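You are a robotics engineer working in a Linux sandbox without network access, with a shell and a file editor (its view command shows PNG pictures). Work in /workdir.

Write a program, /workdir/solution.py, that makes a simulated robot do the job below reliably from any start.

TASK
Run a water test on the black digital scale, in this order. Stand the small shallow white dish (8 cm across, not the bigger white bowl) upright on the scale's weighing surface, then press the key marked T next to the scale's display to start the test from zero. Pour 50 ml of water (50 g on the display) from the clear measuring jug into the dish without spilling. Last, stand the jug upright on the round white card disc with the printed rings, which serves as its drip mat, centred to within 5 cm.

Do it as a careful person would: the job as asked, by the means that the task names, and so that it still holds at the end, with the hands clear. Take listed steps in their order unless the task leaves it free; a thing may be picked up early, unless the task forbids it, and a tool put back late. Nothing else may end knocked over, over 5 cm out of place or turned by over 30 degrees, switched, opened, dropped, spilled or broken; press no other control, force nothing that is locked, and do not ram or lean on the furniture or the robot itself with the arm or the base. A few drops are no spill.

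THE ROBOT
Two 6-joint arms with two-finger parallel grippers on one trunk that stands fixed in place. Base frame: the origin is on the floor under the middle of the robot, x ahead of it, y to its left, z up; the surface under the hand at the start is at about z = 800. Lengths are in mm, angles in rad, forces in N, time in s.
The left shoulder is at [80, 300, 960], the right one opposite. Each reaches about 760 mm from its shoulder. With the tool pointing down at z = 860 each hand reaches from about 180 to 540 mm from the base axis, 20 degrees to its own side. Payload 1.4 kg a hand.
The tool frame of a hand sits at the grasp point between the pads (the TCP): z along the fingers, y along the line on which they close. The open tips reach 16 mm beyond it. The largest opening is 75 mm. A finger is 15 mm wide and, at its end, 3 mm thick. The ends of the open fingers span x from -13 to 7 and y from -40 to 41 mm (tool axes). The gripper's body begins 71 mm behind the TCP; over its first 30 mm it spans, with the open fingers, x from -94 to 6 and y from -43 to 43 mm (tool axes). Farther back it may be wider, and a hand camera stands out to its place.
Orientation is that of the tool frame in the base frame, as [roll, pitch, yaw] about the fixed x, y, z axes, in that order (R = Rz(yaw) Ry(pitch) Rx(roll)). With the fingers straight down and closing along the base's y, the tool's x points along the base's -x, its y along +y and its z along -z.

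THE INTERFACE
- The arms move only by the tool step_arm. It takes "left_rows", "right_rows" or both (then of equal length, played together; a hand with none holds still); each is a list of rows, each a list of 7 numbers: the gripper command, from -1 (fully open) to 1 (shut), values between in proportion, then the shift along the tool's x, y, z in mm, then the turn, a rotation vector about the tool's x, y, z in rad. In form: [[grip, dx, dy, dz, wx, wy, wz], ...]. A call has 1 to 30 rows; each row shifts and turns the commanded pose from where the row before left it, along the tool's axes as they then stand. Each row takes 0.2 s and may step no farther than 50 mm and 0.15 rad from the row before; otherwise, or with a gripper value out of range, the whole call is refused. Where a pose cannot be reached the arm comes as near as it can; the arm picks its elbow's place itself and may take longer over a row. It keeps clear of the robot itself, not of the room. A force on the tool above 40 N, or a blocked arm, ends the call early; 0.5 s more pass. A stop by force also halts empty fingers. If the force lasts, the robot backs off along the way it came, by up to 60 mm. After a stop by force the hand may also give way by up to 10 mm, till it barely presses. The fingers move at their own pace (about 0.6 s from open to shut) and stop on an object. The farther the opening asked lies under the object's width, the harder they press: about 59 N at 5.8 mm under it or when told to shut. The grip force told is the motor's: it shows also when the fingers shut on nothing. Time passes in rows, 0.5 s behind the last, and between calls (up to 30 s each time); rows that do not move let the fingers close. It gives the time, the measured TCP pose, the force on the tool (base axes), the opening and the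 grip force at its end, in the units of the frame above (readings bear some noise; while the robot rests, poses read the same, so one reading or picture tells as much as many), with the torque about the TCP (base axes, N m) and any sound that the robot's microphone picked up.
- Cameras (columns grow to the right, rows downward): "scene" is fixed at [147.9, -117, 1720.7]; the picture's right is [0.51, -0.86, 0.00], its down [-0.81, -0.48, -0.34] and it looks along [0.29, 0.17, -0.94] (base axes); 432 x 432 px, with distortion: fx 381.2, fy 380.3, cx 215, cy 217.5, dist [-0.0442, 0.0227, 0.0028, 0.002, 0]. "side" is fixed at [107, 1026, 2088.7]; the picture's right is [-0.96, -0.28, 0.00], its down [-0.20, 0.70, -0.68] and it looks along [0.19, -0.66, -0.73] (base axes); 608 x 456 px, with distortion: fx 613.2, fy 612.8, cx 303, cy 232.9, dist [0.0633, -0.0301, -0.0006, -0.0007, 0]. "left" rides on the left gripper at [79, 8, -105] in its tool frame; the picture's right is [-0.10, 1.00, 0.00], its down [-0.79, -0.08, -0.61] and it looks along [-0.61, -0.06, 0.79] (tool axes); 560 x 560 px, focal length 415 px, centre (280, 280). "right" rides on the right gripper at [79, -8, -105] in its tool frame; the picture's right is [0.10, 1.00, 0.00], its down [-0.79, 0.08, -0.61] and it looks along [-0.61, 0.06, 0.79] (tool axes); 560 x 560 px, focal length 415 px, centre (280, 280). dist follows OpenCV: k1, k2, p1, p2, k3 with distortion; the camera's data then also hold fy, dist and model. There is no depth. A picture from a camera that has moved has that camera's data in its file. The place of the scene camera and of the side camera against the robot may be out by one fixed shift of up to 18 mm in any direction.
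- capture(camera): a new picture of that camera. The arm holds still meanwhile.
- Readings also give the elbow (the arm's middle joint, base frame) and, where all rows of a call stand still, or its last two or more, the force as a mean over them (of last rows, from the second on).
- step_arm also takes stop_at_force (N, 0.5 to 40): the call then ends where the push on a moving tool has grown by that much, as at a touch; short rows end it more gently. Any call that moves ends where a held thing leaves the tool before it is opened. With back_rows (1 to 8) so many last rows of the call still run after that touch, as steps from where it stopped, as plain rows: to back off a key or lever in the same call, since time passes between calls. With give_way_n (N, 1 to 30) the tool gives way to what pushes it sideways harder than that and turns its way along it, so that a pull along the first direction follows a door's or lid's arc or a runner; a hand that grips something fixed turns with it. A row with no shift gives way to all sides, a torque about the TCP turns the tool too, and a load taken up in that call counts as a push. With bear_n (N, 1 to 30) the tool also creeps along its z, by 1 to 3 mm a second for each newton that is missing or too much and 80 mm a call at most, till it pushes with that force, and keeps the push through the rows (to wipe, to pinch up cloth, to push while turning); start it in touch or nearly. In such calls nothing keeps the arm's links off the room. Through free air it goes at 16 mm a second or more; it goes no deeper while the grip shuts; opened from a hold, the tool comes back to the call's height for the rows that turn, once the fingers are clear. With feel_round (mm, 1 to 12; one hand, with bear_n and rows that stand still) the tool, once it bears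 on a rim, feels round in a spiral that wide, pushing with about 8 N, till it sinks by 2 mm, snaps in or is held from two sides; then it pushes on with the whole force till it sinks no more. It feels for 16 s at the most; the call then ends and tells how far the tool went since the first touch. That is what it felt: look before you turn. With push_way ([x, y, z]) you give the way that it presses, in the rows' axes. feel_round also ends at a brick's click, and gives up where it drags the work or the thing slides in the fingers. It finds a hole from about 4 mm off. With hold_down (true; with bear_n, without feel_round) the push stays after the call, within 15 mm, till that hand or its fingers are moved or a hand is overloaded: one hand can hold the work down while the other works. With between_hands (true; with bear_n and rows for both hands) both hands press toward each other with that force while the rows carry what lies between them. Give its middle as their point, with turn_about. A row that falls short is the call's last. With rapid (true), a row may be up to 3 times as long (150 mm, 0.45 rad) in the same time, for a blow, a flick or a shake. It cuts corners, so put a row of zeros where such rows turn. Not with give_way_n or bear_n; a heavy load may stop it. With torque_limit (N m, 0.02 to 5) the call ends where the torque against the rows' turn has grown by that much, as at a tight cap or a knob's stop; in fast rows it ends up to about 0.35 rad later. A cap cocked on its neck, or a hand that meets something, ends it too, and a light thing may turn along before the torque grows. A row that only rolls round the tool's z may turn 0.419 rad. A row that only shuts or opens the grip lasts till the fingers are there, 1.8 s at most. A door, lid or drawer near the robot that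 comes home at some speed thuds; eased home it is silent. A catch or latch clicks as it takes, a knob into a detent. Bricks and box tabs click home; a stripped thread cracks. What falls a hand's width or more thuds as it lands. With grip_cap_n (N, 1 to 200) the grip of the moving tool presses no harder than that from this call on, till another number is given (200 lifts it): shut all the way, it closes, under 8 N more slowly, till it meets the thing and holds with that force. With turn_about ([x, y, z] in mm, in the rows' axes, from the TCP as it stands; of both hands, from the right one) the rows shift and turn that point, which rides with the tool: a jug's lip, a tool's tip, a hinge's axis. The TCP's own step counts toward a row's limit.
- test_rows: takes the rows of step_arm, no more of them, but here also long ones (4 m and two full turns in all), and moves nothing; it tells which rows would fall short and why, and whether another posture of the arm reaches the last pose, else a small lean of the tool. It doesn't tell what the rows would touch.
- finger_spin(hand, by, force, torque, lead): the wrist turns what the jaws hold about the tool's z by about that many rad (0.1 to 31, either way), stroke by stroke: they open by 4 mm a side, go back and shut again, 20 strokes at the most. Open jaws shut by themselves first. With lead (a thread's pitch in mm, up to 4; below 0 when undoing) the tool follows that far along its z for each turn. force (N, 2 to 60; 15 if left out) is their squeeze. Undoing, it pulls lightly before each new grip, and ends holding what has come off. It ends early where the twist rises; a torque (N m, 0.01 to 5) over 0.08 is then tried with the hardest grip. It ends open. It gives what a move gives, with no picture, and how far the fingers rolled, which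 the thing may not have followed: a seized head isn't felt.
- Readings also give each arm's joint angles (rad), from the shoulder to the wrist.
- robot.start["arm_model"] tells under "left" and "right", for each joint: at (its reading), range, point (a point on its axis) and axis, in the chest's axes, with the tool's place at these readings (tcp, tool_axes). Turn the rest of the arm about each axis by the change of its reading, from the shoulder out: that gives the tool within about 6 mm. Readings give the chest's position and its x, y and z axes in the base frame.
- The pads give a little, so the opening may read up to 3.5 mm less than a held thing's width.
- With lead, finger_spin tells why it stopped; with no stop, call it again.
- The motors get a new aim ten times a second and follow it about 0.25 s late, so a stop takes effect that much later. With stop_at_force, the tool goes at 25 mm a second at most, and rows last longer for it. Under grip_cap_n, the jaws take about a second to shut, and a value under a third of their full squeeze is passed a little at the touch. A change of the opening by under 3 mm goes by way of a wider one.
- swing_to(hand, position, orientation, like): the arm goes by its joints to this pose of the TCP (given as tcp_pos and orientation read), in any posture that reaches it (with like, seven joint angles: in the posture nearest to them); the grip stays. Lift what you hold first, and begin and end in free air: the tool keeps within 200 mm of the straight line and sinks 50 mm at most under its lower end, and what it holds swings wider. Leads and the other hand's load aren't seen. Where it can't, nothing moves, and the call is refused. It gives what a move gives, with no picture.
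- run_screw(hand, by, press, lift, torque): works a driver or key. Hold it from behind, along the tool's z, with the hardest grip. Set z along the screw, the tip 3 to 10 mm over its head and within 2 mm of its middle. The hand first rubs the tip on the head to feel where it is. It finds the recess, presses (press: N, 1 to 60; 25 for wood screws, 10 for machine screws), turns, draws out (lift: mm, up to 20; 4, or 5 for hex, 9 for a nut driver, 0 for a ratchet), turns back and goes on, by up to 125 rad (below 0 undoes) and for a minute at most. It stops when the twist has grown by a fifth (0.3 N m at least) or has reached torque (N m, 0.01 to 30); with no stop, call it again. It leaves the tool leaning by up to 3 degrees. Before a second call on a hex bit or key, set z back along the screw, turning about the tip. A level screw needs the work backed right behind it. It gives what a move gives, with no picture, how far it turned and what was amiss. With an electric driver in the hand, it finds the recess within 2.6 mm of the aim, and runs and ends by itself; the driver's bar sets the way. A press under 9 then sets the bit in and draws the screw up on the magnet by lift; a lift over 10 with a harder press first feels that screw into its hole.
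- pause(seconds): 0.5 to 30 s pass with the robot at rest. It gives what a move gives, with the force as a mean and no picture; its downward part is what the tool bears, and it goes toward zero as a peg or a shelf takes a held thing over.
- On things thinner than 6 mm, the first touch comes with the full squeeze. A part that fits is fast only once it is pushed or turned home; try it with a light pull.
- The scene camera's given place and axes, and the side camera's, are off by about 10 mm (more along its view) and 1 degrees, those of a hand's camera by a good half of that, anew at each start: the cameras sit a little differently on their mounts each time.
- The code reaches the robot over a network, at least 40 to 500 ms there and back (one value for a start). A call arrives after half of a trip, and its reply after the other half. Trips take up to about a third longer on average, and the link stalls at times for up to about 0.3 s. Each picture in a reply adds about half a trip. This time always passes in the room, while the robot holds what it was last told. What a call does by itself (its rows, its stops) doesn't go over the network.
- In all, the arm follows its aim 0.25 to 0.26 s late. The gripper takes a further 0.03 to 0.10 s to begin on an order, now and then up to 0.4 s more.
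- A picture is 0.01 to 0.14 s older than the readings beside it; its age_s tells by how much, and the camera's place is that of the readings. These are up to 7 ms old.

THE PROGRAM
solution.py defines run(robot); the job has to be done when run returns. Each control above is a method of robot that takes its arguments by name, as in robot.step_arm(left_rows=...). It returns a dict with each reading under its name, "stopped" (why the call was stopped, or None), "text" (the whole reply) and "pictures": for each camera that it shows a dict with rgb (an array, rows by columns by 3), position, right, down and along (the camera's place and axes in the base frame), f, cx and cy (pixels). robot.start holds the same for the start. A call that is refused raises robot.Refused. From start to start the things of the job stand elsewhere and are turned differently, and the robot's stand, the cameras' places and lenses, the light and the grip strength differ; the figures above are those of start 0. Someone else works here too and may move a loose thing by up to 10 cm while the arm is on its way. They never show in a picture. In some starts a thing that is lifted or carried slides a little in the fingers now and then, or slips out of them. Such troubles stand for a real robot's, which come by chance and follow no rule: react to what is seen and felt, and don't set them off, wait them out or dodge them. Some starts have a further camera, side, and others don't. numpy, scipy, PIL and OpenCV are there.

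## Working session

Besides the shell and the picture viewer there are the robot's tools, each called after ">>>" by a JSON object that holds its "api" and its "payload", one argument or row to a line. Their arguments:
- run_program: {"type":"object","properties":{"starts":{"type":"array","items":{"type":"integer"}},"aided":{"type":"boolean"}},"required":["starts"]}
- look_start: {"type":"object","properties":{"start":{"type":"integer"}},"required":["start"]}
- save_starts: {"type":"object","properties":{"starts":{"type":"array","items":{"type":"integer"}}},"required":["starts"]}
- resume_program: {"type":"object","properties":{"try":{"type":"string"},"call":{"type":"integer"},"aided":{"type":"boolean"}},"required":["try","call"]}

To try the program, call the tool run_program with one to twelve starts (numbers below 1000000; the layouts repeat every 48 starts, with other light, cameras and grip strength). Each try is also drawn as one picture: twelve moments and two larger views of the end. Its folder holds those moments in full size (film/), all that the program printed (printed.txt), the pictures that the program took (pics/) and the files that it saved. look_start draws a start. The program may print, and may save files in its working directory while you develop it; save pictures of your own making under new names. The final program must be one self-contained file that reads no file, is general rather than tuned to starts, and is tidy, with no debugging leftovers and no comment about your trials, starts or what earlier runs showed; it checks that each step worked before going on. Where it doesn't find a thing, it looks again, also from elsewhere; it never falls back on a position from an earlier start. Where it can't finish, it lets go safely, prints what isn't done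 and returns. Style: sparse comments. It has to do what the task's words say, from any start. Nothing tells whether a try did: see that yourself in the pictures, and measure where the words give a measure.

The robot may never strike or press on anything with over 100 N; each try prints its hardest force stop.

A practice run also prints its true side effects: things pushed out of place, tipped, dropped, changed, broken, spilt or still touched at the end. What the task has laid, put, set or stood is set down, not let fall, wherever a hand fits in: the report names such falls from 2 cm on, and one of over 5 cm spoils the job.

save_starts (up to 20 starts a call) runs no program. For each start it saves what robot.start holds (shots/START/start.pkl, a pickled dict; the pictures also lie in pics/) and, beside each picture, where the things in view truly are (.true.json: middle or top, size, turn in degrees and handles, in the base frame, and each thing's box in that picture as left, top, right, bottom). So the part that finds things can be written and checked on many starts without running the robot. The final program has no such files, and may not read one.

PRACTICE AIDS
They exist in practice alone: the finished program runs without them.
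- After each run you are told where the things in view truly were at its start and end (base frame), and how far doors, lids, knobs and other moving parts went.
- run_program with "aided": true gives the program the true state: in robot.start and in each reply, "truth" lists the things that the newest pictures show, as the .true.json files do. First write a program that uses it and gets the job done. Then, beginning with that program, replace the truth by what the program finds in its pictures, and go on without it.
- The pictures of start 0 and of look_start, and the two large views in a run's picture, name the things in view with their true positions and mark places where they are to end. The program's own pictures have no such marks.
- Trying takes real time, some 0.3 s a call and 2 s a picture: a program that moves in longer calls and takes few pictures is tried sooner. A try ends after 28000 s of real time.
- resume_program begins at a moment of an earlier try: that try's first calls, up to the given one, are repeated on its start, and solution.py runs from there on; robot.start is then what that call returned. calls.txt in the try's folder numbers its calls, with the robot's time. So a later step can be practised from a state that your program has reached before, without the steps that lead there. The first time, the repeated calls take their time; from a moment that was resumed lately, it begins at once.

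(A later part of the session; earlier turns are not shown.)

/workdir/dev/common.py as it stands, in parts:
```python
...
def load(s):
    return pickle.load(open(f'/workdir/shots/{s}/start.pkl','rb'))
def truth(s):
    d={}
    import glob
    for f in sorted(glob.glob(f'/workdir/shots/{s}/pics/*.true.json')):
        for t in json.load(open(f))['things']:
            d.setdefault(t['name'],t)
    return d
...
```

```bash
cd /workdir; cat dev/parts/a_geometry.py dev/parts/b_arm.py
```

```text
"""Water test: stand the dish on the scale, tare, pour 50 g from the jug, stand the jug on its mat.

Lengths are in mm and poses are 4 x 4 matrices. The left arm handles the dish and the key. One arm
pours while the other's camera reads the display.
"""
import itertools

import cv2
import numpy as np
from numpy.linalg import inv, norm
from scipy.optimize import least_squares
from scipy.spatial import cKDTree
from scipy.spatial.transform import Rotation

TABLE = 800.0
X, Y, Z = 0, 1, 2


class Failure(Exception):
    """A step that cannot be completed."""


# ---------------------------------------------------------------- geometry

def shift(x=0.0, y=0.0, z=0.0):
    x, y, z = np.broadcast_arrays(x, y, z)
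    pose = np.tile(np.eye(4), x.shape + (1, 1))
    pose[..., :3, 3] = np.stack([x, y, z], -1)
    return pose


def turn(axis, degrees):
    angle = np.radians(np.asarray(degrees, float))
    i, j = (axis + 1) % 3, (axis + 2) % 3
    pose = np.tile(np.eye(4), angle.shape + (1, 1))
    pose[..., i, i] = pose[..., j, j] = np.cos(angle)
    pose[..., j, i], pose[..., i, j] = np.sin(angle), -np.sin(angle)
    return pose


def twist(step):
    """Pose from a shift and a rotation vector in degrees."""
    pose = shift(*step.T[:3])
    pose[..., :3, :3] = Rotation.from_rotvec(step[..., 3:], degrees=True).as_matrix()
    return pose


def rotvec(pose):
    return Rotation.from_matrix(pose[..., :3, :3]).as_rotvec()


def origin(pose):
    return pose[..., :3, 3]


def heading(vector):
    return np.degrees(np.arctan2(vector[..., 1], vector[..., 0]))


def facing(pose):
    return heading(pose[..., :3, X])


def tilt_of(pose):
    return np.degrees(np.arccos(np.minimum(pose[..., Z, Z], 1)))


def wrap(degrees):
    return (degrees + 180) % 360 - 180


def apply(pose, points):
    points = np.asarray(points, float)
    if points.ndim == 1:
        return pose[..., :3, :3] @ points + origin(pose)
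    return points @ np.swapaxes(pose[..., :3, :3], -1, -2) + origin(pose)[..., None, :]


def pointing(azimuth, down, roll=0.0):
    """Tool orientation with the fingers toward an azimuth, `down` degrees below the horizon."""
    return turn(Z, azimuth) @ turn(Y, 90 + np.asarray(down)) @ turn(Z, roll)


def between(a, b, share):
    pose = a @ twist(np.r_[0, 0, 0, np.degrees(rotvec(inv(a) @ b)) * share])
    pose[:3, 3] = origin(a) + (origin(b) - origin(a)) * share
    return pose


def straight(stations, pace, degrees=4.0):
    """Poses along straight lines through the stations, at most `pace` and `degrees` apart."""
    poses = []
    for a, b in zip(stations, stations[1:]):
        count = int(max(norm(origin(b) - origin(a)) / pace, np.degrees(norm(rotvec(inv(a) @ b))) / degrees)) + 1
        poses += [between(a, b, (k + 1) / count) for k in range(count)]
    return np.array(poses)


def bowed(a, b, bow, pace, degrees=4.0):
    """Like straight, but swinging out by `bow` to the left halfway."""
    span = origin(b) - origin(a)
    length = max(norm(span), 1)
    poses = straight([a, b], pace * length / np.hypot(length, 2.3 * bow), degrees)
    swing = bow * np.sin(np.linspace(0, np.pi, len(poses) + 1)[1:])
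    return shift(-span[Y] / length * swing, span[X] / length * swing) @ poses


def prism(beside, above):
    """Distance to an upright prism, from the distances to its outline and its top."""
    return np.hypot(np.maximum(beside, 0), np.maximum(above, 0)) + np.minimum(np.maximum(beside, above), 0)


def grid(*axes):
    return np.array(list(itertools.product(*axes)), float).T


def circle(radius, z, degrees=np.arange(0, 360, 10)):
    angle = np.radians(degrees)
    return np.column_stack([radius * np.cos(angle), radius * np.sin(angle), z + 0 * angle])


# ---------------------------------------------------------------- arms

SIDE = {"left": 1, "right": -1}
JOINT_AXES = [Z, Y, Y, Y, X, Z]
LINKS = [(20, 0, 0), (0, 0, 264), (-60, 0, 245), (0, 0, 74), (0, 0, 0), (44, 0, 166.3)]
JOINT_LOW = np.degrees([-2.58, -1.535, 0.035, -1.535, -1.535, -2.059])
JOINT_HIGH = np.degrees([2.58, 2.059, 3.054, 1.535, 1.535, 2.059])
LINK_WEIGHTS = [(1, (0, 0, 130), 12.8), (2, (-40, 0, 130), 8.8), (3, (0, 0, 50), 3.9),
                (4, (-20, 0, 0), 3.4), (5, (10, 0, 80), 6.9)]  # link, place, N
SOFTNESS = np.degrees(1 / np.array([80, 80, 80, 10, 10, 10]))  # degrees per N m, seen by the motors
FLEX = np.array([0, 0.06, 0.25, 0.1, 0.6, 0.1])  # degrees per N m, not seen by the motors
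FRICTION = np.array([0.17, 0.46, 0.53, 0.34, 0.33, 0.32])  # degrees
BACKLASH = np.array([0.15, 0.11, 0.03, 0.0, 0.06, 0.01])
SHOULDER = {hand: np.array([60.0, 300.0 * side, 960.0]) for hand, side in SIDE.items()}
HOME = np.array([0, 26.8, 93.3, 60, 0, 0])
FULL_GAP = 75.0
TIP = 16.0
ROWS = 30  # in one call
SAFE_SAG = 41.0  # a call that ends with the tool much farther under its command counts as blocked


def chain(shoulder, joints):
    """Frames of the six joints, then of the tool."""
    pose, frames = shift(*shoulder), []
    for k, link in enumerate(LINKS):
        frames.append(pose @ turn(JOINT_AXES[k], joints[..., k]))
        pose = frames[-1] @ shift(*link)
    return frames + [pose]


def forward(shoulder, joints):
    return chain(shoulder, joints)[-1]


def solve(shoulder, pose):
    """Joint angles for tool poses, and the room left to the limits (below 0: out of reach)."""
    wrist = apply(pose, np.negative(LINKS[5])) - shoulder
    yaw = heading(wrist)
    axes = turn(Z, -yaw) @ pose
    pitch = (np.arctan2(axes[..., 0, 2], axes[..., 2, 2]) + 0.6) % (2 * np.pi) - 0.6
    out = norm(wrist[..., :2], axis=-1) - LINKS[0][0] - LINKS[3][2] * np.sin(pitch)
    up = wrist[..., 2] - LINKS[3][2] * np.cos(pitch)
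    upper, fore, span = LINKS[1][2], norm(LINKS[2]), np.hypot(out, up)
    bend = np.arccos(np.clip((span ** 2 - upper ** 2 - fore ** 2) / (2 * upper * fore), -1, 1))
    lift = np.arctan2(out, up) - np.arctan2(fore * np.sin(bend), upper + fore * np.cos(bend))
    elbow = bend - np.arctan2(LINKS[2][0], LINKS[2][2])
    joints = np.degrees(np.stack([
        np.radians(yaw), lift, elbow, pitch - lift - elbow,
        np.arcsin(np.clip(-axes[..., 1, 2], -1, 1)),
        np.arctan2(axes[..., 1, 0], axes[..., 1, 1])], -1))
    room = np.minimum(joints - JOINT_LOW, JOINT_HIGH - joints).min(-1)
    return joints, np.minimum(room, (upper + fore - span) / 2)


def gravity_torque(frames, weights):
    torque = np.zeros(frames[-1].shape[:-2] + (6,))
    for link, place, weight in weights:
        for k in range(min(link + 1, 6)):
            lever = (apply(frames[link], place) - origin(frames[k])) / 1000
            torque[..., k] += weight * np.cross(lever, frames[k][..., :3, JOINT_AXES[k]])[..., Z]
    return torque


def hand_parts(gap):
    """Corners of the two fingers and of the gripper's body, in the tool frame."""
    outline = [(3, 17, 3), (-9, 17, 3), (3, -5, 7), (-29, -5, 7), (3, -20, 12), (-43, -20, 12),
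               (3, -50, 30), (-72, -50, 30), (-95, -55, 12)]
    finger = np.array([(x, gap / 2 + y, z) for x, z, thick in outline for y in (0, thick)])
    return finger, finger * [1, -1, 1], grid((-105, -50, 6), (-55, 0, 55), (-55, -90)).T


def trunk_distance(points):
    """Distance to the robot's own shoulder beam and mast."""
    x, y, z = np.moveaxis(points, -1, 0)
    return np.minimum(prism(x - 150, z - 1020), prism(x - 10, np.abs(y) - 200))


def camera_pose(position, right, down, along):
    pose = shift(*position)
    pose[:3, :3] = Rotation.from_matrix(np.column_stack([right, down, along])).as_matrix()
    return pose


def nominal_mount(hand):
    s = SIDE[hand]
    return camera_pose((79, 7.8 * s, -105.2), (-0.0985 * s, 0.9951, 0),
                       (-0.7875, -0.078 * s, -0.6115), (-0.6085, -0.0602 * s, 0.7913))


def true_geometry(hand, errors):
    """Shoulder, joint offsets and camera mount. The offsets leave the TCP in place near HOME."""
    drift = origin(forward(SHOULDER[hand], HOME + errors[:6]) - forward(SHOULDER[hand], HOME))
    return SHOULDER[hand] - drift + errors[12:], errors[:6], nominal_mount(hand) @ twist(errors[6:12])


class Arm:
    """One arm. Poses are true ones: joint offsets, sag and friction are allowed for here."""

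    HOME_TORQUE = gravity_torque(chain(np.zeros(3), HOME), LINK_WEIGHTS)

    def __init__(self, robot, hand):
        self.robot, self.hand, self.reply = robot, hand, robot.start
        self.shoulder, self.offset, self.mount = true_geometry(hand, np.zeros(15))
        self.trim, self.sense, self.bend = np.zeros((3, 6))
        self.aim = self.sent = self.reading()
        self.wanted = self.joints
        self.opening = FULL_GAP
        self.weight, self.weight_at = 0.0, np.zeros(3)
        self.held = self.grip = self.taken_from = self.view = None
        self.lifted, self.planned = False, []

    def reading(self):
        pose = shift(*self.reply[self.hand + "_tcp_pos"])
        pose[:3, :3] = Rotation.from_euler("xyz", self.reply[self.hand + "_orientation"]).as_matrix()
        return pose

    @property
    def gap(self):
        return self.reply[self.hand + "_finger_gap"]

    @property
    def joints(self):
        return solve(SHOULDER[self.hand], self.reading())[0] + self.bend + self.offset

    @property
    def pose(self):
        return forward(self.shoulder, self.joints)

    def solve(self, pose):
        return solve(self.shoulder, pose)[0]

    def room(self, pose):
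        return solve(self.shoulder, pose)[1]

    def adopt(self, errors):
        joints = self.solve(self.aim) - self.offset
        self.shoulder, self.offset, self.mount = true_geometry(self.hand, errors)
        self.aim = forward(self.shoulder, joints + self.offset)

    def forearm(self, poses):
        return apply(chain(self.shoulder, self.solve(poses))[2], np.linspace((-60, 0, 0), LINKS[2], 5))

    def spheres(self, poses, opening=None):
        """Centres and radii that outline the hand, its camera and the forearm."""
        corners = np.vstack(hand_parts(opening or self.opening))
        bulk = np.array([(*origin(self.mount) + [2, 0, -9], 17), (45, 0, -114, 10), (10, 0, -114, 12),
                         (-44, 0, -120, 32), (-44, 0, -166, 40), (-90, 0, -166, 40)])
        centres = np.concatenate([apply(poses, np.vstack([corners, bulk[:, :3]])), self.forearm(poses)], -2)
        return centres, np.r_[np.zeros(len(corners)), bulk[:, 3], np.full(5, 40.0)]

    def skeleton(self, poses):
        points = [(0, 0, -20), (-45, 0, -75), (50, 0, -110), (-44, 0, -166)]
        if self.held:
            points.append(apply(inv(self.grip), (0, 0, 0.7 * self.held.height)))
        return np.concatenate([apply(poses, points), self.forearm(poses)], -2)

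    def command(self, pose, weight):
        """The pose to ask for so that the tool truly gets to `pose`."""
        joints = self.solve(pose)
        frames = chain(self.shoulder, joints)
        load = gravity_torque(frames, [(6, self.weight_at, weight)])
        wanted = joints - self.offset + self.trim
        self.sense = np.clip(self.sense + (wanted - self.wanted) / 0.2, -1, 1)
        self.wanted = wanted
        self.bend = FLEX * (load + gravity_torque(frames, LINK_WEIGHTS) - self.HOME_TORQUE) - BACKLASH * self.sense
        asked = wanted - self.bend - SOFTNESS * load + FRICTION * self.sense
        return forward(SHOULDER[self.hand], np.clip(asked, JOINT_LOW + [1, 1, 16, 0.5, 0.5, 0.5], JOINT_HIGH - 0.5))

    def sag(self, poses, thing, grip):
        """How far a held thing pulls the tool from its command."""
        joints = self.solve(poses)
        load = gravity_torque(chain(self.shoulder, joints), [(6, apply(inv(grip), thing.weight_at), thing.weight)])
        return norm(origin(forward(self.shoulder, joints - SOFTNESS * load)) - origin(poses), axis=-1)

    def follow(self, poses, weights=None, **options):
        """Plays one row a pose; `weights` tells what the hand bears at each."""
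        rows = []
        for pose, weight in zip(poses, [self.weight] * len(poses) if weights is None else weights):
            command = self.command(pose, weight)
            stations = np.array([self.sent, *straight([self.sent, command], 48, 8.3)])
            for step in inv(stations[:-1]) @ stations[1:]:
                rows.append([1 - 2 * self.opening / FULL_GAP, *origin(step).tolist(), *rotvec(step).tolist()])
            self.sent, self.aim, self.weight = command, pose, weight
        for first in range(0, len(rows), ROWS):
            self.reply = self.robot.step_arm(**{self.hand + "_rows": rows[first:first + ROWS]}, **options)
            stopped = self.reply["stopped"]
            if stopped or "out of reach" in self.reply["text"]:
                self.recover(np.linspace(0, self.gap > 1.5, 9) if stopped else np.ones(1))
                break
        if self.held:
            self.held.pose = self.aim @ inv(self.grip)
        if stopped or norm(origin(self.aim) - origin(poses[-1])) > 25:
            raise Failure(f"the {self.hand} arm was stopped: {stopped or 'out of reach'}")

    def recover(self, shares):
        """A stop or a short row resets the command; the tool hangs under it by one of these shares of the load."""
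        joints, weights = solve(SHOULDER[self.hand], self.reading())[0], self.weight * shares
        load = gravity_torque(chain(self.shoulder, joints), [(6, self.weight_at, 1)])
        commands = forward(SHOULDER[self.hand], joints - np.outer(weights, SOFTNESS * load))
        choice = np.argmin(np.abs(commands[:, 2, 3] - self.reading()[2, 3] - self.aim[2, 3] + self.pose[2, 3]))
        self.sent, self.weight, self.aim = commands[choice], weights[choice], self.pose
        self.wanted, self.trim, self.sense = self.joints - self.offset, np.zeros(6), np.zeros(6)

    def hold(self, rows=2, **options):
        self.follow([self.aim] * rows, **options)

    def set_opening(self, opening, rows=4, **options):
        self.opening = opening
        self.hold(rows, **options)

    def line(self, *targets, pace=25.0, **options):
        self.follow(straight([self.aim, *targets], pace), **options)

    def sweep(self, *stations):
        """Tool poses on the way through the stations, with the joints turning evenly."""
        poses = []
        for a, b in zip(stations, stations[1:]):
            start, end = self.solve(a), self.solve(b)
            count = int(np.max(np.abs(end - start) / [4, 4, 4, 6, 6, 7])) + 1
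            poses += list(forward(self.shoulder, np.linspace(start, end, count + 1)[1:]))
        return np.array(poses)

    def correct(self):
        self.trim = np.clip(self.trim + 0.7 * (self.solve(self.aim) - self.joints), -3, 3)

    def settle(self, tolerance=1.5, tries=4):
        for _ in range(tries):
            if norm(origin(self.pose) - origin(self.aim)) < tolerance:
                break
            self.correct()
            self.hold(1)

    def look(self, rest=2):
        if rest:
            self.hold(rest)
        self.view = View(self.robot.capture(camera=self.hand)["pictures"][self.hand], self)
        return self.view

    def raised(self, pose, height):
        """The pose at another height, leaning outward no more than the wrist needs."""
        outward = turn(Z, heading(origin(pose) - self.shoulder))
        options = outward @ turn(Y, -np.arange(0.0, 70.0, 2.0)) @ inv(outward) @ pose
        options[:, :3, 3] = *origin(pose)[:2], height
        return options[np.argmax(np.minimum(self.room(options), 4))]
```

```bash
cd /workdir; cat dev/parts/e_bench.py dev/parts/f_robot.py
```

```text
# ---------------------------------------------------------------- bench

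class Bench:
    """Where there is bare wood, and how far a point is from whatever stands about."""

    STEP = 4.0
    WHOLE = (550, 0), (320, 520)  # middle and reach of a search
    AREA = sheet(shift(550, 0, TABLE), 400, 640, STEP)

    def __init__(self, things):
        self.things = self.obstacles = things
        self.bare = np.zeros(self.AREA.shape[:2], bool)
        self.front = self.clutter = None

    def map(self, views):
        for view in views:
            self.bare |= bare_wood(view, self.AREA)
        middle = np.abs(self.AREA[0, :, Y]) < 350
        self.front = self.AREA[self.bare[:, middle].mean(1) > 0.6, 0, X].min()
        for thing in self.things:
            self.bare |= thing.outline(apply(inv(thing.pose), self.AREA)) < 20 + 0.25 * thing.height
        taken = np.uint8(~self.bare & (self.AREA[..., X] > self.front + 20))
        taken = cv2.morphologyEx(taken, cv2.MORPH_OPEN, np.ones((3, 3), np.uint8))
        inside, outside = (cv2.distanceTransform(mask, cv2.DIST_L2, 5) for mask in (taken, 1 - taken))
        self.clutter = (outside - inside) * self.STEP
        self.obstacles = self.things
        for box in (Box() for _ in range(4)):
            box.pose, score = box.search(views, *self.WHOLE, self.vacant)
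            if score < box.least:
                break
            self.obstacles += (box,)

    def vacant(self, thing, x, y, yaw):
        """Those of the places where a thing that the map does not show could stand."""
        places = origin(shift(x, y, TABLE))
        room = np.min([other.outline(apply(inv(other.pose), places)) for other in self.things], axis=0)
        free = (room > thing.HALF[0] - 12) & (self.distance(places) > 0) & (x > self.front + 40)
        return shift(x[free], y[free], TABLE) @ turn(Z, yaw[free])

    def distance(self, points, skip=()):
        """Unknown things are taken to be low, except far out to the left, where tall ones stand."""
        beside = sample(self.clutter, (self.AREA[0, 0, 1::-1] - points[..., 1::-1]) / self.STEP)
        above = points[..., Z] - TABLE
        nearest = np.minimum(prism(beside, above - 55), prism(np.maximum(beside, 390 - points[..., Y]), above - 280))
        for thing in self.obstacles:
            if thing not in skip:
                nearest = np.minimum(nearest, thing.distance(points))
        return nearest


# ---------------------------------------------------------------- looking, moving, gripping

PARK = np.array([0, -45, 108, 78, 0, 0.0])
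SURVEY = [(300, 290, 1060, 0, 78, 0), (330, 250, 1070, -35, 70, -85), (380, 270, 1060, -5, 62, -25),
          (470, 230, 1060, -25, 55, 10), (400, 150, 1050, -55, 62, -20), (430, 150, 1050, 0, 62, 100),
          (330, 170, 1060, -25, 72, 65)]  # x, y, z, azimuth, down, roll of the left hand
ARMS_APART = 150.0


def best(scores, what):
    if np.max(scores, initial=-np.inf) == -np.inf:
        raise Failure("there is no room to " + what)
    return np.argmax(scores)


def merit(room, clearance, least=5.0):
    """Rates ways by their room to the joint limits and their clearance."""
    return np.where((room > 1) & (clearance > least), np.minimum(room, 10) + np.minimum(clearance, 30) / 3, -np.inf)


class Worker:
    """The skills that the job is built from."""

    def __init__(self, robot):
        self.robot = robot
        self.arms = {hand: Arm(robot, hand) for hand in SIDE}
        self.left, self.right = self.arms.values()
        self.things = self.scale, self.dish, self.disc, self.jug = Scale(), Dish(), Disc(), Jug()
        self.bench = Bench(self.things)

    def other(self, arm):
        return self.right if arm is self.left else self.left

    def nearest(self, thing):
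        return self.left if origin(thing.pose)[Y] > 0 else self.right

    def apart(self, arm, points):
        other = self.other(arm)
        taken = other.skeleton(np.array([other.aim, *other.planned])).reshape(-1, 3)
        return cKDTree(taken).query(points)[0].min(-1)

    def clearance(self, arm, poses, skip=(), opening=None):
        centres, radii = arm.spheres(poses, opening)
        gaps = np.min([self.bench.distance(centres, skip), trunk_distance(centres), centres[..., Z] - TABLE + 8], 0)
        return np.minimum((gaps - radii).min(-1), self.apart(arm, arm.skeleton(poses)) - ARMS_APART)

    def route(self, arm, goal):
        """The lowest way for the empty hand that keeps clear, and the clearance that it lacks."""
        routes = [arm.sweep(arm.aim, goal)]
        for height in (950, 1000, 1040, 1080):
            stops = [arm.raised(pose, max(height, pose[2, 3])) for pose in (arm.aim, goal)]
            routes.append(arm.sweep(arm.aim, *stops, goal))
        routes.append(arm.sweep(arm.aim, stops[0], forward(arm.shoulder, PARK), stops[1], goal))
        ends = self.clearance(arm, np.array([arm.aim, goal]))
        lacks = []
        for route in routes:
            away = norm(origin(route)[:, None] - origin(np.array([arm.aim, goal])), axis=-1)
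            needed = np.minimum((ends - 3 + 0.15 * away).min(1), 35)
            lacks.append(max(np.max(needed - self.clearance(arm, route)), 0))
        return routes[np.argmin(lacks)], min(lacks)

    def travel(self, arm, goal):
        arm.follow(self.route(arm, goal)[0])

    def travel_to_best(self, arm, goals, rating, what):
        """Goes to the goal that rates best once the way there is counted in."""
        routes = {}
        while (choice := best(rating, what)) not in routes:
            routes[choice], lack = self.route(arm, goals[choice])
            rating[choice] -= lack / 5
        arm.follow(routes[choice])

    def park(self, arm):
        arm.opening = FULL_GAP
        if np.abs(arm.solve(arm.aim) - PARK).max() > 3:
            self.travel(arm, forward(arm.shoulder, PARK))

    def resting(self, thing, x, y, yaw):
        """How a thing rests at a place: on the bench, on the scale, or leaning on the scale's edge."""
        place = shift(x, y, TABLE)
        if thing not in (self.dish, self.jug):
            return place @ turn(Z, yaw)
        local = apply(inv(self.scale.pose), origin(place))[..., :2]
        out = local - np.clip(local, -Scale.HALF, Scale.HALF)
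        gap, away = norm(out, axis=-1), turn(Z, facing(self.scale.pose) + heading(out))
        lean = np.degrees(np.arctan2(Scale.height, gap + thing.foot)) * (gap > 0) * (gap < thing.foot - 6)
        leaning = away @ shift(thing.foot) @ turn(Y, lean) @ shift(-thing.foot) @ inv(away)
        return place @ shift(z=Scale.height * (gap == 0)) @ leaning @ turn(Z, yaw)

    def survey(self, calibrate=False):
        """Looks the whole bench over with all cameras; returns the things that it has missed."""
        views, arms = [], [arm for arm in self.arms.values() if not arm.held]
        for arm in arms if not calibrate else ():
            self.park(arm)
        for arm in arms:
            side = SIDE[arm.hand]
            for x, y, z, azimuth, down, roll in SURVEY:
                pose = shift(x, y * side, z) @ pointing(azimuth * side, down, roll * side)
                if self.apart(arm, arm.skeleton(pose)) > ARMS_APART:
                    arm.follow(arm.sweep(arm.aim, pose))
                    views.append(arm.look())
            arm.follow(arm.sweep(arm.aim, forward(arm.shoulder, PARK)))
        if calibrate:
            Calibration(self.arms, views).fit()
        overview = View(self.robot.capture(camera="scene")["pictures"]["scene"])
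        held = [arm.held for arm in self.arms.values()]
        missed = [thing for thing in self.things if thing not in held and not self.find(thing, views, overview)]
        self.bench.map(views + [overview])
        return missed

    def find(self, thing, views, overview):
        hint, hint_score = thing.search([overview], *Bench.WHOLE, self.resting)
        pose, score = thing.search(views, origin(hint), (56, 56), self.resting)
        if score < thing.least:
            pose, score = thing.search(views, *Bench.WHOLE, self.resting)
        if thing.pose is None or max(score, hint_score) >= thing.least:
            thing.pose = hint if score < min(thing.least, hint_score) else pose
        for view in views:
            view.slopes.clear()
        return score >= thing.least

    def viewpoints(self, arm, points, distance, skip):
        """Free hand poses whose camera takes in the points, with their ratings."""
        target = (points.min(0) + points.max(0)) / 2
        azimuth, down, roll, stretch, row = grid(range(-75, 76, 15), range(35, 90, 10), range(-105, 106, 35),
                                                 (0.85, 1, 1.2, 1.5, 1.9, 2.4), (0.25, 0.38))
        poses = pointing(heading(target - arm.shoulder) + azimuth, down, roll)
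        rays = np.column_stack([0 * row, -row, 1 + 0 * row]) * (distance * stretch)[:, None]
        poses[:, :3, 3] = target - apply(poses @ arm.mount, rays[:, None])[:, 0]
        free = finger_mask(arm.mount, FULL_GAP, arm.view.lens, arm.view.free.shape)
        free = cv2.erode(free, np.ones((31, 31), np.uint8), borderValue=0)
        shown = sample(free, arm.view.lens(apply(inv(poses @ arm.mount), points))).mean(-1)
        keep = (arm.room(poses) > 2) & (shown > 0.6)
        poses, shown, stretch = poses[keep], shown[keep], stretch[keep]
        eyes = origin(poses @ arm.mount)
        sight = np.linspace(eyes, target, 10, axis=1)[:, 1:-2]
        hidden = np.minimum(self.bench.distance(sight, skip).min(1), self.apart(arm, sight) - 60) < 20
        elevation = np.degrees(np.arcsin((eyes - target)[:, Z] / norm(eyes - target, axis=1)))
        rating = (merit(arm.room(poses), self.clearance(arm, poses), 20) / 10 + 12 * shown - 3 * stretch - 4 * hidden
                  - np.abs(elevation - 52) / 12 - np.abs(arm.solve(poses) - arm.joints).max(1) / 150)
        return poses, rating

    def inspect(self, arm, thing, count):
        """Pictures of a thing from `count` sides, taken from above the height of the jug."""
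        points, views = apply(thing.pose, thing.hull()), []
        arm.opening = FULL_GAP
        for _ in range(count):
            poses, rating = self.viewpoints(arm, points, 270 + 0.6 * thing.height, [thing])
            lowest = np.min(arm.spheres(poses)[0][..., Z], axis=1)
            rating -= np.clip(TABLE + self.jug.height + 30 - lowest, 0, None) / 8
            for view in views:
                rating += np.minimum(norm(origin(poses @ arm.mount) - origin(view.camera), axis=1), 220) / 50
            self.travel_to_best(arm, poses, rating, "look at the " + thing.name)
            views.append(arm.look())
        return views

    def spot(self, thing, views, reach=128):
        """Updates a thing's pose if the pictures show it near where it was."""
        pose, score = thing.search(views, origin(thing.pose), (reach, reach), self.resting)
        if score >= thing.least:
            thing.pose = pose
        return score >= thing.least

    def locate(self, arm, thing, count=1):
        """Finds a thing afresh from close by; if it is not near, anywhere on the bench."""
        surveyed = False
        for _ in range(5):
            last, views = origin(thing.pose), self.inspect(arm, thing, count)
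            if self.spot(thing, views):
                if norm(origin(thing.pose) - last) < 40:
                    return views
            elif count < 3:
                count = 3
            elif surveyed:
                break
            else:
                self.survey()
                surveyed = True
        raise Failure(f"the {thing.name} cannot be found")

    def confirm(self, arm, thing, expected, tolerance):
        """Checks from where the hand is that a thing has stayed; returns its pose as seen."""
        pose, score = thing.refine([arm.look(rest=0)], expected, thing.slides)
        if score < thing.least - 0.1 or norm(origin(pose) - origin(expected)) > tolerance:
            raise Failure(f"the {thing.name} is not where it was")
        return pose

    def approach(self, grip):
        """Tool poses in the thing's frame: two places to look from, then the grip."""
        if np.all(grip[..., 2, 2] < -0.5):
            return [grip @ shift(z=-125), grip @ shift(z=-55), grip]
        back = -np.sign(grip[Y, Z])
        return [shift(y=70 * back, z=100) @ grip @ turn(Y, 25), shift(y=45 * back) @ grip, grip]

    def rate_grip(self, arm, thing, poses, grips):
        tools = np.stack([poses @ stage for stage in (*self.approach(grips), shift(z=22) @ grips)])
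        skip = [thing, self.disc] + [self.scale] * bool(np.all(poses[..., Z, 3] > TABLE + Scale.height - 2))
        return merit(arm.room(tools).min(0), self.clearance(arm, tools, skip, thing.opening).min(0))

    def grasp(self, arm, thing, grip, watcher):
        """Closes in by stages, and backs out if the watcher's camera misses the thing at any of them."""
        far, near, _ = self.approach(grip)
        arm.opening = thing.opening
        self.travel(arm, thing.pose @ far)
        if watcher is not arm:
            arm.planned = [thing.pose @ near, thing.pose @ grip]
            self.inspect(watcher, thing, 1)
            arm.planned = []
        way_back, seen = [], thing.pose
        try:
            for stage in (far, between(far, near, 0.5), near, between(near, grip, 0.5), grip):
                if way_back:
                    arm.line(thing.pose @ stage, pace=12)
                way_back.insert(0, arm.aim)
                if watcher is not arm:
                    seen = self.confirm(watcher, thing, seen, 16 if stage is far else 12)
                elif stage is not grip:
                    thing.pose = self.confirm(arm, thing, thing.pose, 16)
        except Failure:
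            arm.line(*way_back, pace=15)
            raise
        arm.settle()
        arm.held, arm.grip, arm.taken_from, arm.lifted = thing, grip, thing.pose, False
        arm.weight_at = apply(inv(grip), thing.weight_at)
        arm.set_opening(0, 7, grip_cap_n=thing.squeeze)
        self.check_grip(arm)
        if watcher is not arm:
            self.park(watcher)

    def check_grip(self, arm):
        if not 1.5 < arm.gap < 20:
            raise Failure(f"the {arm.held.name} is not in the hand")

    def measure_grip(self, arm, view):
        """Finds how the held thing truly hangs in the hand."""
        thing = arm.held
        pose, score = thing.fit([view], arm.pose @ inv(arm.grip), origin(arm.grip), np.array(thing.play))
        if score > thing.least - 0.1:
            arm.grip = inv(pose) @ arm.pose

    def waypoint(self, thing, pose):
        """How a thing hangs on its way to or from a pose: a pouring jug upright and drawn back."""
        if thing is not self.jug or tilt_of(pose) < 27:
            return pose
        back, aside = grid(range(20, 81, 15), range(-45, 46, 15))
        options = shift(*origin(pose)[:2], thing.bottom(pose)) @ turn(Z, facing(pose)) @ shift(back, aside, -6)
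        room = self.bench.distance(origin(options) * [1, 1, 0] + [0, 0, TABLE], [thing, self.disc]) - thing.foot
        return options[np.argmax(np.minimum(room, thing.berth) - np.hypot(back, aside) / 6)]

    def lowest_way(self, arm, ends):
        """The raised ends and the bow of a low way for the held thing: clear, and over bare wood if it can be."""
        thing, ways = arm.held, []
        skip = [thing, self.disc]
        for height, bow in grid(TABLE + np.array([20, 32, 44, 60, 80, 110, 175]), range(-120, 121, 30)).T:
            stops = [shift(z=max(height - thing.bottom(end), 0)) @ end for end in ends]
            poses = bowed(*stops, bow, 15)
            hull, tools = apply(poses, thing.hull()), poses @ arm.grip
            clearance = min(self.bench.distance(hull, skip).min(), self.clearance(arm, tools, [thing]).min())
            below = apply(poses, circle(thing.foot, 0)) * [1, 1, 0] + [0, 0, TABLE]
            uneven = (self.bench.distance(below, skip) < 8) | (below[..., X] < self.bench.front + 25)
            lack, rise = max(thing.berth - clearance, 0), height - TABLE
            cost = (lack ** 2 / 4 + lack + 100 * max(1 - arm.room(tools).min(), 0)
                    + 4 * uneven.any(1).sum() + rise ** 2 / 70 + abs(bow) / 7)
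            ways.append((cost, *stops, bow))
        return min(ways, key=lambda way: way[0])[1:]

    def carry(self, arm, goal, land=False):
        """Takes up the held thing's weight and brings it to a pose; in one call, if it sags much on the way."""
        thing, start = arm.held, arm.aim @ inv(arm.grip)
        first, last, bow = self.lowest_way(arm, [self.waypoint(thing, pose) for pose in (start, goal)])
        loading = np.linspace(arm.weight, thing.weight, 5 if arm.weight < thing.weight else 1)[1:]
        unloading = np.linspace(thing.weight, 0, 5 if land else 1)[1:]
        legs = (start, first, 0, 7), (first, last, bow, 13), (last, goal, 0, 7)
        for haste in np.arange(1, 2.8, 0.1):
            way = np.concatenate([bowed(*leg, pace * haste, 2.8 * haste) for *leg, pace in legs]) @ arm.grip
            if len(loading) + len(way) + len(unloading) <= ROWS or arm.sag(way, thing, arm.grip).max() < SAFE_SAG:
                break
        arm.lifted = True
        arm.follow([arm.aim] * len(loading) + list(way) + [way[-1]] * len(unloading),
                   np.r_[loading, [thing.weight] * len(way), unloading])
        self.check_grip(arm)

    def set_down(self, arm, spot):
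        self.carry(arm, shift(z=-2) @ spot, land=True)
        self.release(arm)

    def release(self, arm):
        """Opens the hand, going along with a thing that settles from a lean; lifts it off a rim and backs away."""
        thing, frame = arm.held, arm.aim @ inv(arm.grip)
        far, near, grip = self.approach(arm.grip)
        thing.pose = self.resting(thing, *origin(frame)[:2], facing(frame))
        settling = origin(thing.pose @ grip) - origin(arm.aim)
        frame = shift(*settling * (0 < settling[Z] < 15)) @ frame
        arm.held, arm.weight, arm.opening = None, 0.0, thing.opening
        arm.follow([between(arm.aim, frame @ grip, share) for share in (0, 0.3, 0.7, 1, 1)], grip_cap_n=200)
        clear = shift(z=20 * (grip[Z, Z] < -0.5)) @ frame @ between(grip, near, 0.25)
        arm.follow([*straight([arm.aim, clear, frame @ near], 10), *straight([frame @ near, frame @ far], 25)])
```

>>> {"api": "save_starts", "payload": {
  "starts": [804,902,1001,1002,1003,1004,1005,1006,1007,1008]
}}

```text
shots/804: start.pkl, pics/000_scene.true.json, pics/000_right.true.json, pics/000_left.true.json, pics/000_side.true.json
shots/902: start.pkl, pics/000_scene.true.json, pics/000_right.true.json, pics/000_left.true.json, pics/000_side.true.json
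shots/1001: start.pkl, pics/000_scene.true.json, pics/000_right.true.json, pics/000_left.true.json, pics/000_side.true.json
shots/1002: start.pkl, pics/000_scene.true.json, pics/000_right.true.json, pics/000_left.true.json, pics/000_side.true.json
shots/1003: start.pkl, pics/000_scene.true.json, pics/000_right.true.json, pics/000_left.true.json, pics/000_side.true.json
shots/1004: start.pkl, pics/000_scene.true.json, pics/000_right.true.json, pics/000_left.true.json, pics/000_side.true.json
shots/1005: start.pkl, pics/000_scene.true.json, pics/000_right.true.json, pics/000_left.true.json, pics/000_side.true.json
shots/1006: start.pkl, pics/000_scene.true.json, pics/000_right.true.json, pics/000_left.true.json, pics/000_side.true.json
shots/1007: start.pkl, pics/000_scene.true.json, pics/000_right.true.json, pics/000_left.true.json, pics/000_side.true.json
shots/1008: start.pkl, pics/000_scene.true.json, pics/000_right.true.json, pics/000_left.true.json, pics/000_side.true.json
```

```bash
cd /workdir; cat dev/common.py; cat > dev/exp4.py <<'E'
import sys,os,glob
sys.path.insert(0,'dev')
from common import *
import numpy as np
np.set_printoptions(precision=0,suppress=True,linewidth=200)
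ns=sorted(int(os.path.basename(p)) for p in glob.glob('shots/*'))
if len(sys.argv)>1: ns=[int(a) for a in sys.argv[1:]]
for n in ns:
    s=load(n)
    t=truth(n)
    b=[v for k,v in t.items() if 'spray' in k.lower() or 'bottle' in k.lower()] if isinstance(t,dict) else t
    print(n,n%48,np.array(s['left_tcp_pos']),np.degrees(s['left_joint angles']),'|',np.array(s['right_tcp_pos']),np.degrees(s['right_joint angles'])[:1])
print(t)
E
python3 dev/exp4.py
```

```text
import pickle, json, numpy as np, cv2
def load(s):
    return pickle.load(open(f'/workdir/shots/{s}/start.pkl','rb'))
def truth(s):
    d={}
    import glob
    for f in sorted(glob.glob(f'/workdir/shots/{s}/pics/*.true.json')):
        for t in json.load(open(f))['things']:
            d.setdefault(t['name'],t)
    return d
def montage(ims, cols, labels=None):
    h=max(i.shape[0] for i in ims); w=max(i.shape[1] for i in ims)
    rows=(len(ims)+cols-1)//cols
    M=np.zeros((rows*h,cols*w,3),np.uint8)
    for k,i in enumerate(ims):
        if i.ndim==2: i=np.dstack([i]*3)
        i=i.copy()
        if labels is not None: cv2.putText(i,str(labels[k]),(3,16),0,0.55,(255,255,0),2)
        M[k//cols*h:k//cols*h+i.shape[0],k%cols*w:k%cols*w+i.shape[1]]=i
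    return M
def save(p,im): cv2.imwrite(p,im[...,::-1] if im.ndim==3 else im)
0 0 [397. 300. 884.] [-0. 27.  0. 93. 60. 90. -0.] | [ 498. -299.  878.] [0.]
1 1 [398. 303. 885.] [-0. 27.  0. 93. 60. 90. -0.] | [ 306. -300.  884.] [-0.]
2 2 [239. 498. 986.] [-41.   6.   0.  97.  77.  90. -41.] | [ 394. -300.  885.] [0.]
3 3 [398. 299. 885.] [ 0. 27.  0. 93. 60. 90. -0.] | [ 398. -303.  884.] [-0.]
4 4 [397. 299. 885.] [ 0. 27.  0. 93. 60. 90. -0.] | [ 397. -303.  885.] [-0.]
5 5 [396. 301. 885.] [-0. 27.  0. 93. 60. 90. -0.] | [ 398. -298.  884.] [0.]
6 6 [396. 300. 887.] [ 0. 27.  0. 93. 61. 90. -0.] | [ 307. -303.  884.] [-0.]
7 7 [398. 303. 885.] [-0. 27.  0. 93. 60. 91. -0.] | [ 306. -302.  884.] [-0.]
8 8 [398. 299. 885.] [ 0. 27.  0. 93. 60. 90. -0.] | [ 306. -302.  884.] [-0.]
9 9 [398. 299. 885.] [ 0. 27.  0. 93. 60. 90. -0.] | [ 485. -197.  878.] [12.]
10 10 [396. 301. 887.] [-0. 27.  0. 93. 61. 90. -0.] | [ 307. -302.  885.] [-0.]
11 11 [399. 301. 885.] [-0. 27.  0. 93. 60. 90. -0.] | [ 398. -301.  884.] [0.]
12 12 [398. 300. 885.] [ 0. 27.  0. 93. 60. 90. -0.] | [ 296. -245.  884.] [11.]
13 13 [252. 483. 885.] [-37.  10.   0. 116.  55.  91. -37.] | [ 400. -301.  885.] [-0.]
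14 14 [397. 302. 886.] [-0. 27.  0. 93. 60. 91. -0.] | [ 303. -300.  885.] [-0.]
15 15 [224. 507. 889.] [-45.   9.   0. 116.  55.  91. -44.] | [ 497. -299.  873.] [0.]
16 16 [219. 511. 887.] [-46.   9.   0. 117.  55.  91. -45.] | [ 306. -300.  884.] [0.]
17 17 [398. 300. 885.] [ 0. 27.  0. 93. 60. 91. -0.] | [ 306. -302.  884.] [-0.]
18 18 [396. 301. 897.] [-0. 26.  0. 92. 63. 90. -0.] | [ 417. -299.  902.] [-0.]
19 19 [397. 300. 888.] [ 0. 27.  0. 93. 61. 90. -0.] | [ 499. -300.  887.] [-0.]
20 20 [398. 303. 885.] [-0. 27.  0. 93. 60. 90. -0.] | [ 499. -298.  891.] [0.]
21 21 [394. 300. 892.] [-0. 27.  0. 92. 62. 89. -0.] | [ 306. -300.  885.] [0.]
22 22 [248. 487. 883.] [-39.  10.   0. 116.  54.  90. -39.] | [ 378. -408.  885.] [-17.]
23 23 [398. 298. 886.] [ 0. 27.  0. 93. 60. 90. -0.] | [ 307. -303.  885.] [-0.]
24 24 [398. 300. 887.] [ 0. 27.  0. 93. 60. 91. -0.] | [ 398. -299.  886.] [0.]
25 25 [394. 301. 889.] [ 0. 27.  0. 93. 61. 91. -0.] | [ 484. -196.  878.] [12.]
26 26 [397. 299. 887.] [ 0. 27.  0. 93. 60. 90. -0.] | [ 398. -303.  886.] [-0.]
27 27 [397. 300. 884.] [-0. 27.  0. 93. 60. 90. -0.] | [ 399. -298.  884.] [0.]
28 28 [400. 299. 888.] [ 0. 27.  0. 93. 60. 89. -0.] | [ 499. -302.  888.] [-0.]
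29 29 [397. 302. 885.] [-0. 27.  0. 93. 60. 90. -0.] | [ 498. -301.  885.] [-0.]
30 30 [399. 299. 886.] [ 0. 27.  0. 93. 60. 90. -0.] | [ 399. -300.  885.] [-0.]
31 31 [242. 497. 895.] [-41.   8.   0. 115.  55.  90. -41.] | [ 399. -300.  885.] [-0.]
32 32 [398. 299. 884.] [ 0. 27.  0. 93. 60. 90. -0.] | [ 301. -244.  884.] [11.]
33 33 [225. 505. 884.] [-44.   9.   0. 117.  54.  91. -44.] | [ 396. -299.  885.] [0.]
34 34 [399. 299. 888.] [ 0. 27.  0. 93. 60. 90. -0.] | [ 400. -300.  886.] [0.]
35 35 [398. 302. 886.] [-0. 27.  0. 93. 60. 90. -0.] | [ 307. -302.  885.] [-0.]
36 36 [398. 297. 886.] [ 0. 27.  0. 93. 60. 89. -0.] | [ 306. -302.  884.] [-0.]
37 37 [400. 298. 885.] [ 0. 27.  0. 93. 60. 90. -0.] | [ 397. -303.  884.] [-0.]
38 38 [246. 491. 885.] [-40.  10.   0. 116.  54.  90. -39.] | [ 307. -301.  885.] [0.]
39 39 [288. 571. 887.] [-45.  27.   0.  93.  60.  90. -45.] | [ 303. -302.  884.] [-0.]
40 40 [398. 303. 885.] [-0. 27.  0. 93. 60. 90. -0.] | [ 497. -304.  882.] [-0.]
41 41 [399. 301. 886.] [-0. 27.  0. 93. 60. 90. -0.] | [ 399. -301.  886.] [0.]
42 42 [397. 297. 885.] [ 0. 27.  0. 93. 60. 90. -0.] | [ 306. -299.  884.] [0.]
43 43 [397. 301. 886.] [ 0. 27.  0. 93. 60. 90. -0.] | [ 398. -300.  886.] [-0.]
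44 44 [252. 478. 980.] [-37.   6.   0.  98.  77.  90. -37.] | [ 307. -300.  884.] [0.]
45 45 [396. 299. 885.] [ 0. 27.  0. 93. 60. 90. -0.] | [ 397. -300.  884.] [0.]
46 46 [398. 303. 885.] [-0. 27.  0. 93. 60. 90. -0.] | [ 497. -300.  883.] [0.]
47 47 [393. 300. 889.] [-0. 27.  0. 93. 62. 90. -0.] | [ 378. -408.  885.] [-17.]
804 36 [382. 620. 888.] [-41.  54.   0.  47.  79.  90. -41.] | [ 306. -300.  885.] [0.]
902 38 [245. 491. 886.] [-40.  10.   0. 116.  55.  91. -39.] | [ 307. -300.  884.] [-0.]
1001 41 [399. 301. 886.] [-0. 27.  0. 93. 60. 90. -0.] | [ 398. -301.  886.] [0.]
1002 42 [397. 297. 885.] [ 0. 27.  0. 93. 60. 90. -0.] | [ 306. -299.  884.] [0.]
1003 43 [397. 300. 886.] [ 0. 27.  0. 93. 60. 90. -0.] | [ 398. -302.  886.] [-0.]
1004 44 [400. 303. 886.] [-0. 27.  0. 93. 60. 91. -0.] | [ 307. -302.  885.] [-0.]
1005 45 [397. 300. 885.] [ 0. 27.  0. 93. 60. 90. -0.] | [ 397. -298.  884.] [0.]
1006 46 [398. 303. 885.] [-0. 27.  0. 93. 60. 90. -0.] | [ 498. -300.  883.] [0.]
1007 47 [393. 303. 889.] [-0. 27.  0. 93. 62. 90. -0.] | [ 378. -408.  884.] [-17.]
1008 0 [397. 300. 885.] [ 0. 27.  0. 93. 60. 90. -0.] | [ 496. -302.  884.] [-0.]
{'dip dish': {'name': 'dip dish', 'centre': [378.0, 207.0, 815.0], 'size': [85.0, 83.0, 30.0], 'yaw': 29.0, 'tilt': 0, 'foot_top_z': [800.0, 830.0], 'box': [0, 66, 153, 260]}, 'kitchen scale pan': {'name': 'kitchen scale pan', 'top': [658.0, 40.0, 818.0], 'size': [146.0, 140.0], 'yaw': -90.0}, 'kitchen scale tare button': {'name': 'kitchen scale tare button', 'centre': [554.0, -15.0, 819.0], 'handles': [[554.0, -15.0, 821.0]], 'moves': 'slides', 'axis': [0.0, 0.0, -1.0], 'now': -0.0, 'shut_open': [0.0, 2.0]}, 'measuring jug': {'name': 'measuring jug', 'centre': [438.0, -217.0, 872.0], 'size': [173.0, 120.0, 145.0], 'yaw': -68.0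, 'tilt': 0, 'foot_top_z': [800.0, 945.0], 'handles': [[468.0, -291.0, 880.0]]}, 'braiding disc': {'name': 'braiding disc', 'centre': [618.0, -185.0, 801.0], 'size': [93.0, 93.0, 2.0], 'yaw': 141.0, 'tilt': 0, 'foot_top_z': [800.0, 802.0]}, 'spray bottle': {'name': 'spray bottle', 'centre': [405.0, 525.0, 935.0], 'size': [111.0, 58.0, 270.0], 'yaw': -180.0, 'tilt': 0, 'foot_top_z': [800.0, 1070.0]}, 'gift box lid': {'name': 'gift box lid', 'centre': [645.0, 255.0, 824.0], 'size': [82.0, 82.0, 15.0], 'yaw': -86.0, 'tilt': 0, 'foot_top_z': [816.0, 831.0], 'box': [180, 429, 287, 491]}, 'gift box': {'name': 'gift box', 'centre': [645.0, 255.0, 815.0], 'size': [76.0, 76.0, 30.0], 'yaw': -86.0, 'tilt': 0, 'foot_top_z': [800.0, 830.0], 'box': [186, 414, 283, 440]}, 'sponge': {'name': 'sponge', 'centre': [515.0, 525.0, 816.0], 'corners': [[551.0, 485.0, 803.0], [538.0, 574.0, 803.0], [479.0, 565.0, 817.0], [492.0, 476.0, 829.0]], 'top_z': 832.0, 'box': [539, 291, 560, 382]}, 'silver bangle': {'name': 'silver bangle', 'centre': [645.0, 430.0, 804.0], 'size': [66.0, 66.0, 8.0], 'yaw': -90.0, 'tilt': 0, 'foot_top_z': [800.0, 808.0]}, 'steel bench block': {'name': 'steel bench block', 'centre': [645.0, -570.0, 810.0], 'size': [64.0, 64.0, 20.0], 'yaw': -85.0, 'tilt': 0, 'foot_top_z': [800.0, 820.0]}, 'bead bowl': {'name': 'bead bowl', 'centre': [795.0, -410.0, 826.0], 'size': [120.0, 117.0, 51.0], 'yaw': -90.0, 'tilt': 0, 'foot_top_z': [800.0, 851.0]}, 'eye pin': {'name': 'eye pin', 'centre': [793.0, -204.0, 801.0], 'size': [34.0, 8.0, 1.0], 'yaw': -87.0, 'tilt': 0, 'foot_top_z': [800.0, 802.0]}, 'resin pendant': {'name': 'resin pendant', 'centre': [713.0, 373.0, 803.0], 'size': [39.0, 32.0, 5.0], 'yaw': -30.0, 'tilt': 0, 'foot_top_z': [800.0, 805.0]}, 'eye pin bag': {'name': 'eye pin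 bag', 'centre': [818.0, -208.0, 801.0], 'size': [58.0, 63.0, 2.0], 'yaw': -90.0, 'tilt': 0, 'foot_top_z': [800.0, 802.0]}, 'crimp bead packet': {'name': 'crimp bead packet', 'centre': [795.0, -146.0, 802.0], 'size': [52.0, 26.0, 4.0], 'yaw': -90.0, 'tilt': 0, 'foot_top_z': [800.0, 804.0]}}
```

View /workdir/runs/056_start804/pics/000_side.png

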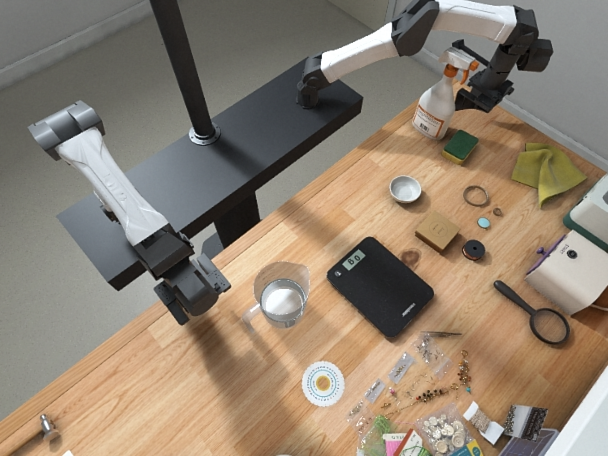

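>>> {"api": "save_starts", "payload": {
  "starts": [2018,2029,2031,2032,2038,2047,2049,2052,2054,2055,2060,2066,2077,2079,2080,2086,2095,2097,2100,2103]
}}

```text
shots/2018: start.pkl, pics/000_scene.true.json, pics/000_right.true.json, pics/000_left.true.json, pics/000_side.true.json
shots/2029: start.pkl, pics/000_scene.true.json, pics/000_right.true.json, pics/000_left.true.json, pics/000_side.true.json
shots/2031: start.pkl, pics/000_scene.true.json, pics/000_right.true.json, pics/000_left.true.json, pics/000_side.true.json
shots/2032: start.pkl, pics/000_scene.true.json, pics/000_right.true.json, pics/000_left.true.json, pics/000_side.true.json
shots/2038: start.pkl, pics/000_scene.true.json, pics/000_right.true.json, pics/000_left.true.json, pics/000_side.true.json
shots/2047: start.pkl, pics/000_scene.true.json, pics/000_right.true.json, pics/000_left.true.json, pics/000_side.true.json
shots/2049: start.pkl, pics/000_scene.true.json, pics/000_right.true.json, pics/000_left.true.json, pics/000_side.true.json
shots/2052: start.pkl, pics/000_scene.true.json, pics/000_right.true.json, pics/000_left.true.json, pics/000_side.true.json
shots/2054: start.pkl, pics/000_scene.true.json, pics/000_right.true.json, pics/000_left.true.json, pics/000_side.true.json
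shots/2055: start.pkl, pics/000_scene.true.json, pics/000_right.true.json, pics/000_left.true.json, pics/000_side.true.json
shots/2060: start.pkl, pics/000_scene.true.json, pics/000_right.true.json, pics/000_left.true.json, pics/000_side.true.json
shots/2066: start.pkl, pics/000_scene.true.json, pics/000_right.true.json, pics/000_left.true.json, pics/000_side.true.json
shots/2077: start.pkl, pics/000_scene.true.json, pics/000_right.true.json, pics/000_left.true.json, pics/000_side.true.json
shots/2079: start.pkl, pics/000_scene.true.json, pics/000_right.true.json, pics/000_left.true.json, pics/000_side.true.json
shots/2080: start.pkl, pics/000_scene.true.json, pics/000_right.true.json, pics/000_left.true.json, pics/000_side.true.json
shots/2086: start.pkl, pics/000_scene.true.json, pics/000_right.true.json, pics/000_left.true.json, pics/000_side.true.json
shots/2095: start.pkl, pics/000_scene.true.json, pics/000_right.true.json, pics/000_left.true.json, pics/000_side.true.json
shots/2097: start.pkl, pics/000_scene.true.json, pics/000_right.true.json, pics/000_left.true.json, pics/000_side.true.json
shots/2100: start.pkl, pics/000_scene.true.json, pics/000_right.true.json, pics/000_left.true.json, pics/000_side.true.json
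shots/2103: start.pkl, pics/000_scene.true.json, pics/000_right.true.json, pics/000_left.true.json, pics/000_side.true.json
```

>>> {"api": "save_starts", "payload": {
  "starts": [3024,3025,3027,3028,3029,3030,3031,3032,3033,3034,3035,3036,3038,3041,3042,3043,3044,3045,3047,3048]
}}

```text
shots/3024: start.pkl, pics/000_scene.true.json, pics/000_right.true.json, pics/000_left.true.json, pics/000_side.true.json
shots/3025: start.pkl, pics/000_scene.true.json, pics/000_right.true.json, pics/000_left.true.json, pics/000_side.true.json
shots/3027: start.pkl, pics/000_scene.true.json, pics/000_right.true.json, pics/000_left.true.json, pics/000_side.true.json
shots/3028: start.pkl, pics/000_scene.true.json, pics/000_right.true.json, pics/000_left.true.json, pics/000_side.true.json
shots/3029: start.pkl, pics/000_scene.true.json, pics/000_right.true.json, pics/000_left.true.json, pics/000_side.true.json
shots/3030: start.pkl, pics/000_scene.true.json, pics/000_right.true.json, pics/000_left.true.json, pics/000_side.true.json
shots/3031: start.pkl, pics/000_scene.true.json, pics/000_right.true.json, pics/000_left.true.json, pics/000_side.true.json
shots/3032: start.pkl, pics/000_scene.true.json, pics/000_right.true.json, pics/000_left.true.json, pics/000_side.true.json
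shots/3033: start.pkl, pics/000_scene.true.json, pics/000_right.true.json, pics/000_left.true.json, pics/000_side.true.json
shots/3034: start.pkl, pics/000_scene.true.json, pics/000_right.true.json, pics/000_left.true.json, pics/000_side.true.json
shots/3035: start.pkl, pics/000_scene.true.json, pics/000_right.true.json, pics/000_left.true.json, pics/000_side.true.json
shots/3036: start.pkl, pics/000_scene.true.json, pics/000_right.true.json, pics/000_left.true.json, pics/000_side.true.json
shots/3038: start.pkl, pics/000_scene.true.json, pics/000_right.true.json, pics/000_left.true.json, pics/000_side.true.json
shots/3041: start.pkl, pics/000_scene.true.json, pics/000_right.true.json, pics/000_left.true.json, pics/000_side.true.json
start 3042: the simulator could not run this start; take another
shots/3043: start.pkl, pics/000_scene.true.json, pics/000_right.true.json, pics/000_left.true.json, pics/000_side.true.json
shots/3044: start.pkl, pics/000_scene.true.json, pics/000_right.true.json, pics/000_left.true.json, pics/000_side.true.json
shots/3045: start.pkl, pics/000_scene.true.json, pics/000_right.true.json, pics/000_left.true.json, pics/000_side.true.json
shots/3047: start.pkl, pics/000_scene.true.json, pics/000_right.true.json, pics/000_left.true.json, pics/000_side.true.json
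shots/3048: start.pkl, pics/000_scene.true.json, pics/000_right.true.json, pics/000_left.true.json, pics/000_side.true.json
```

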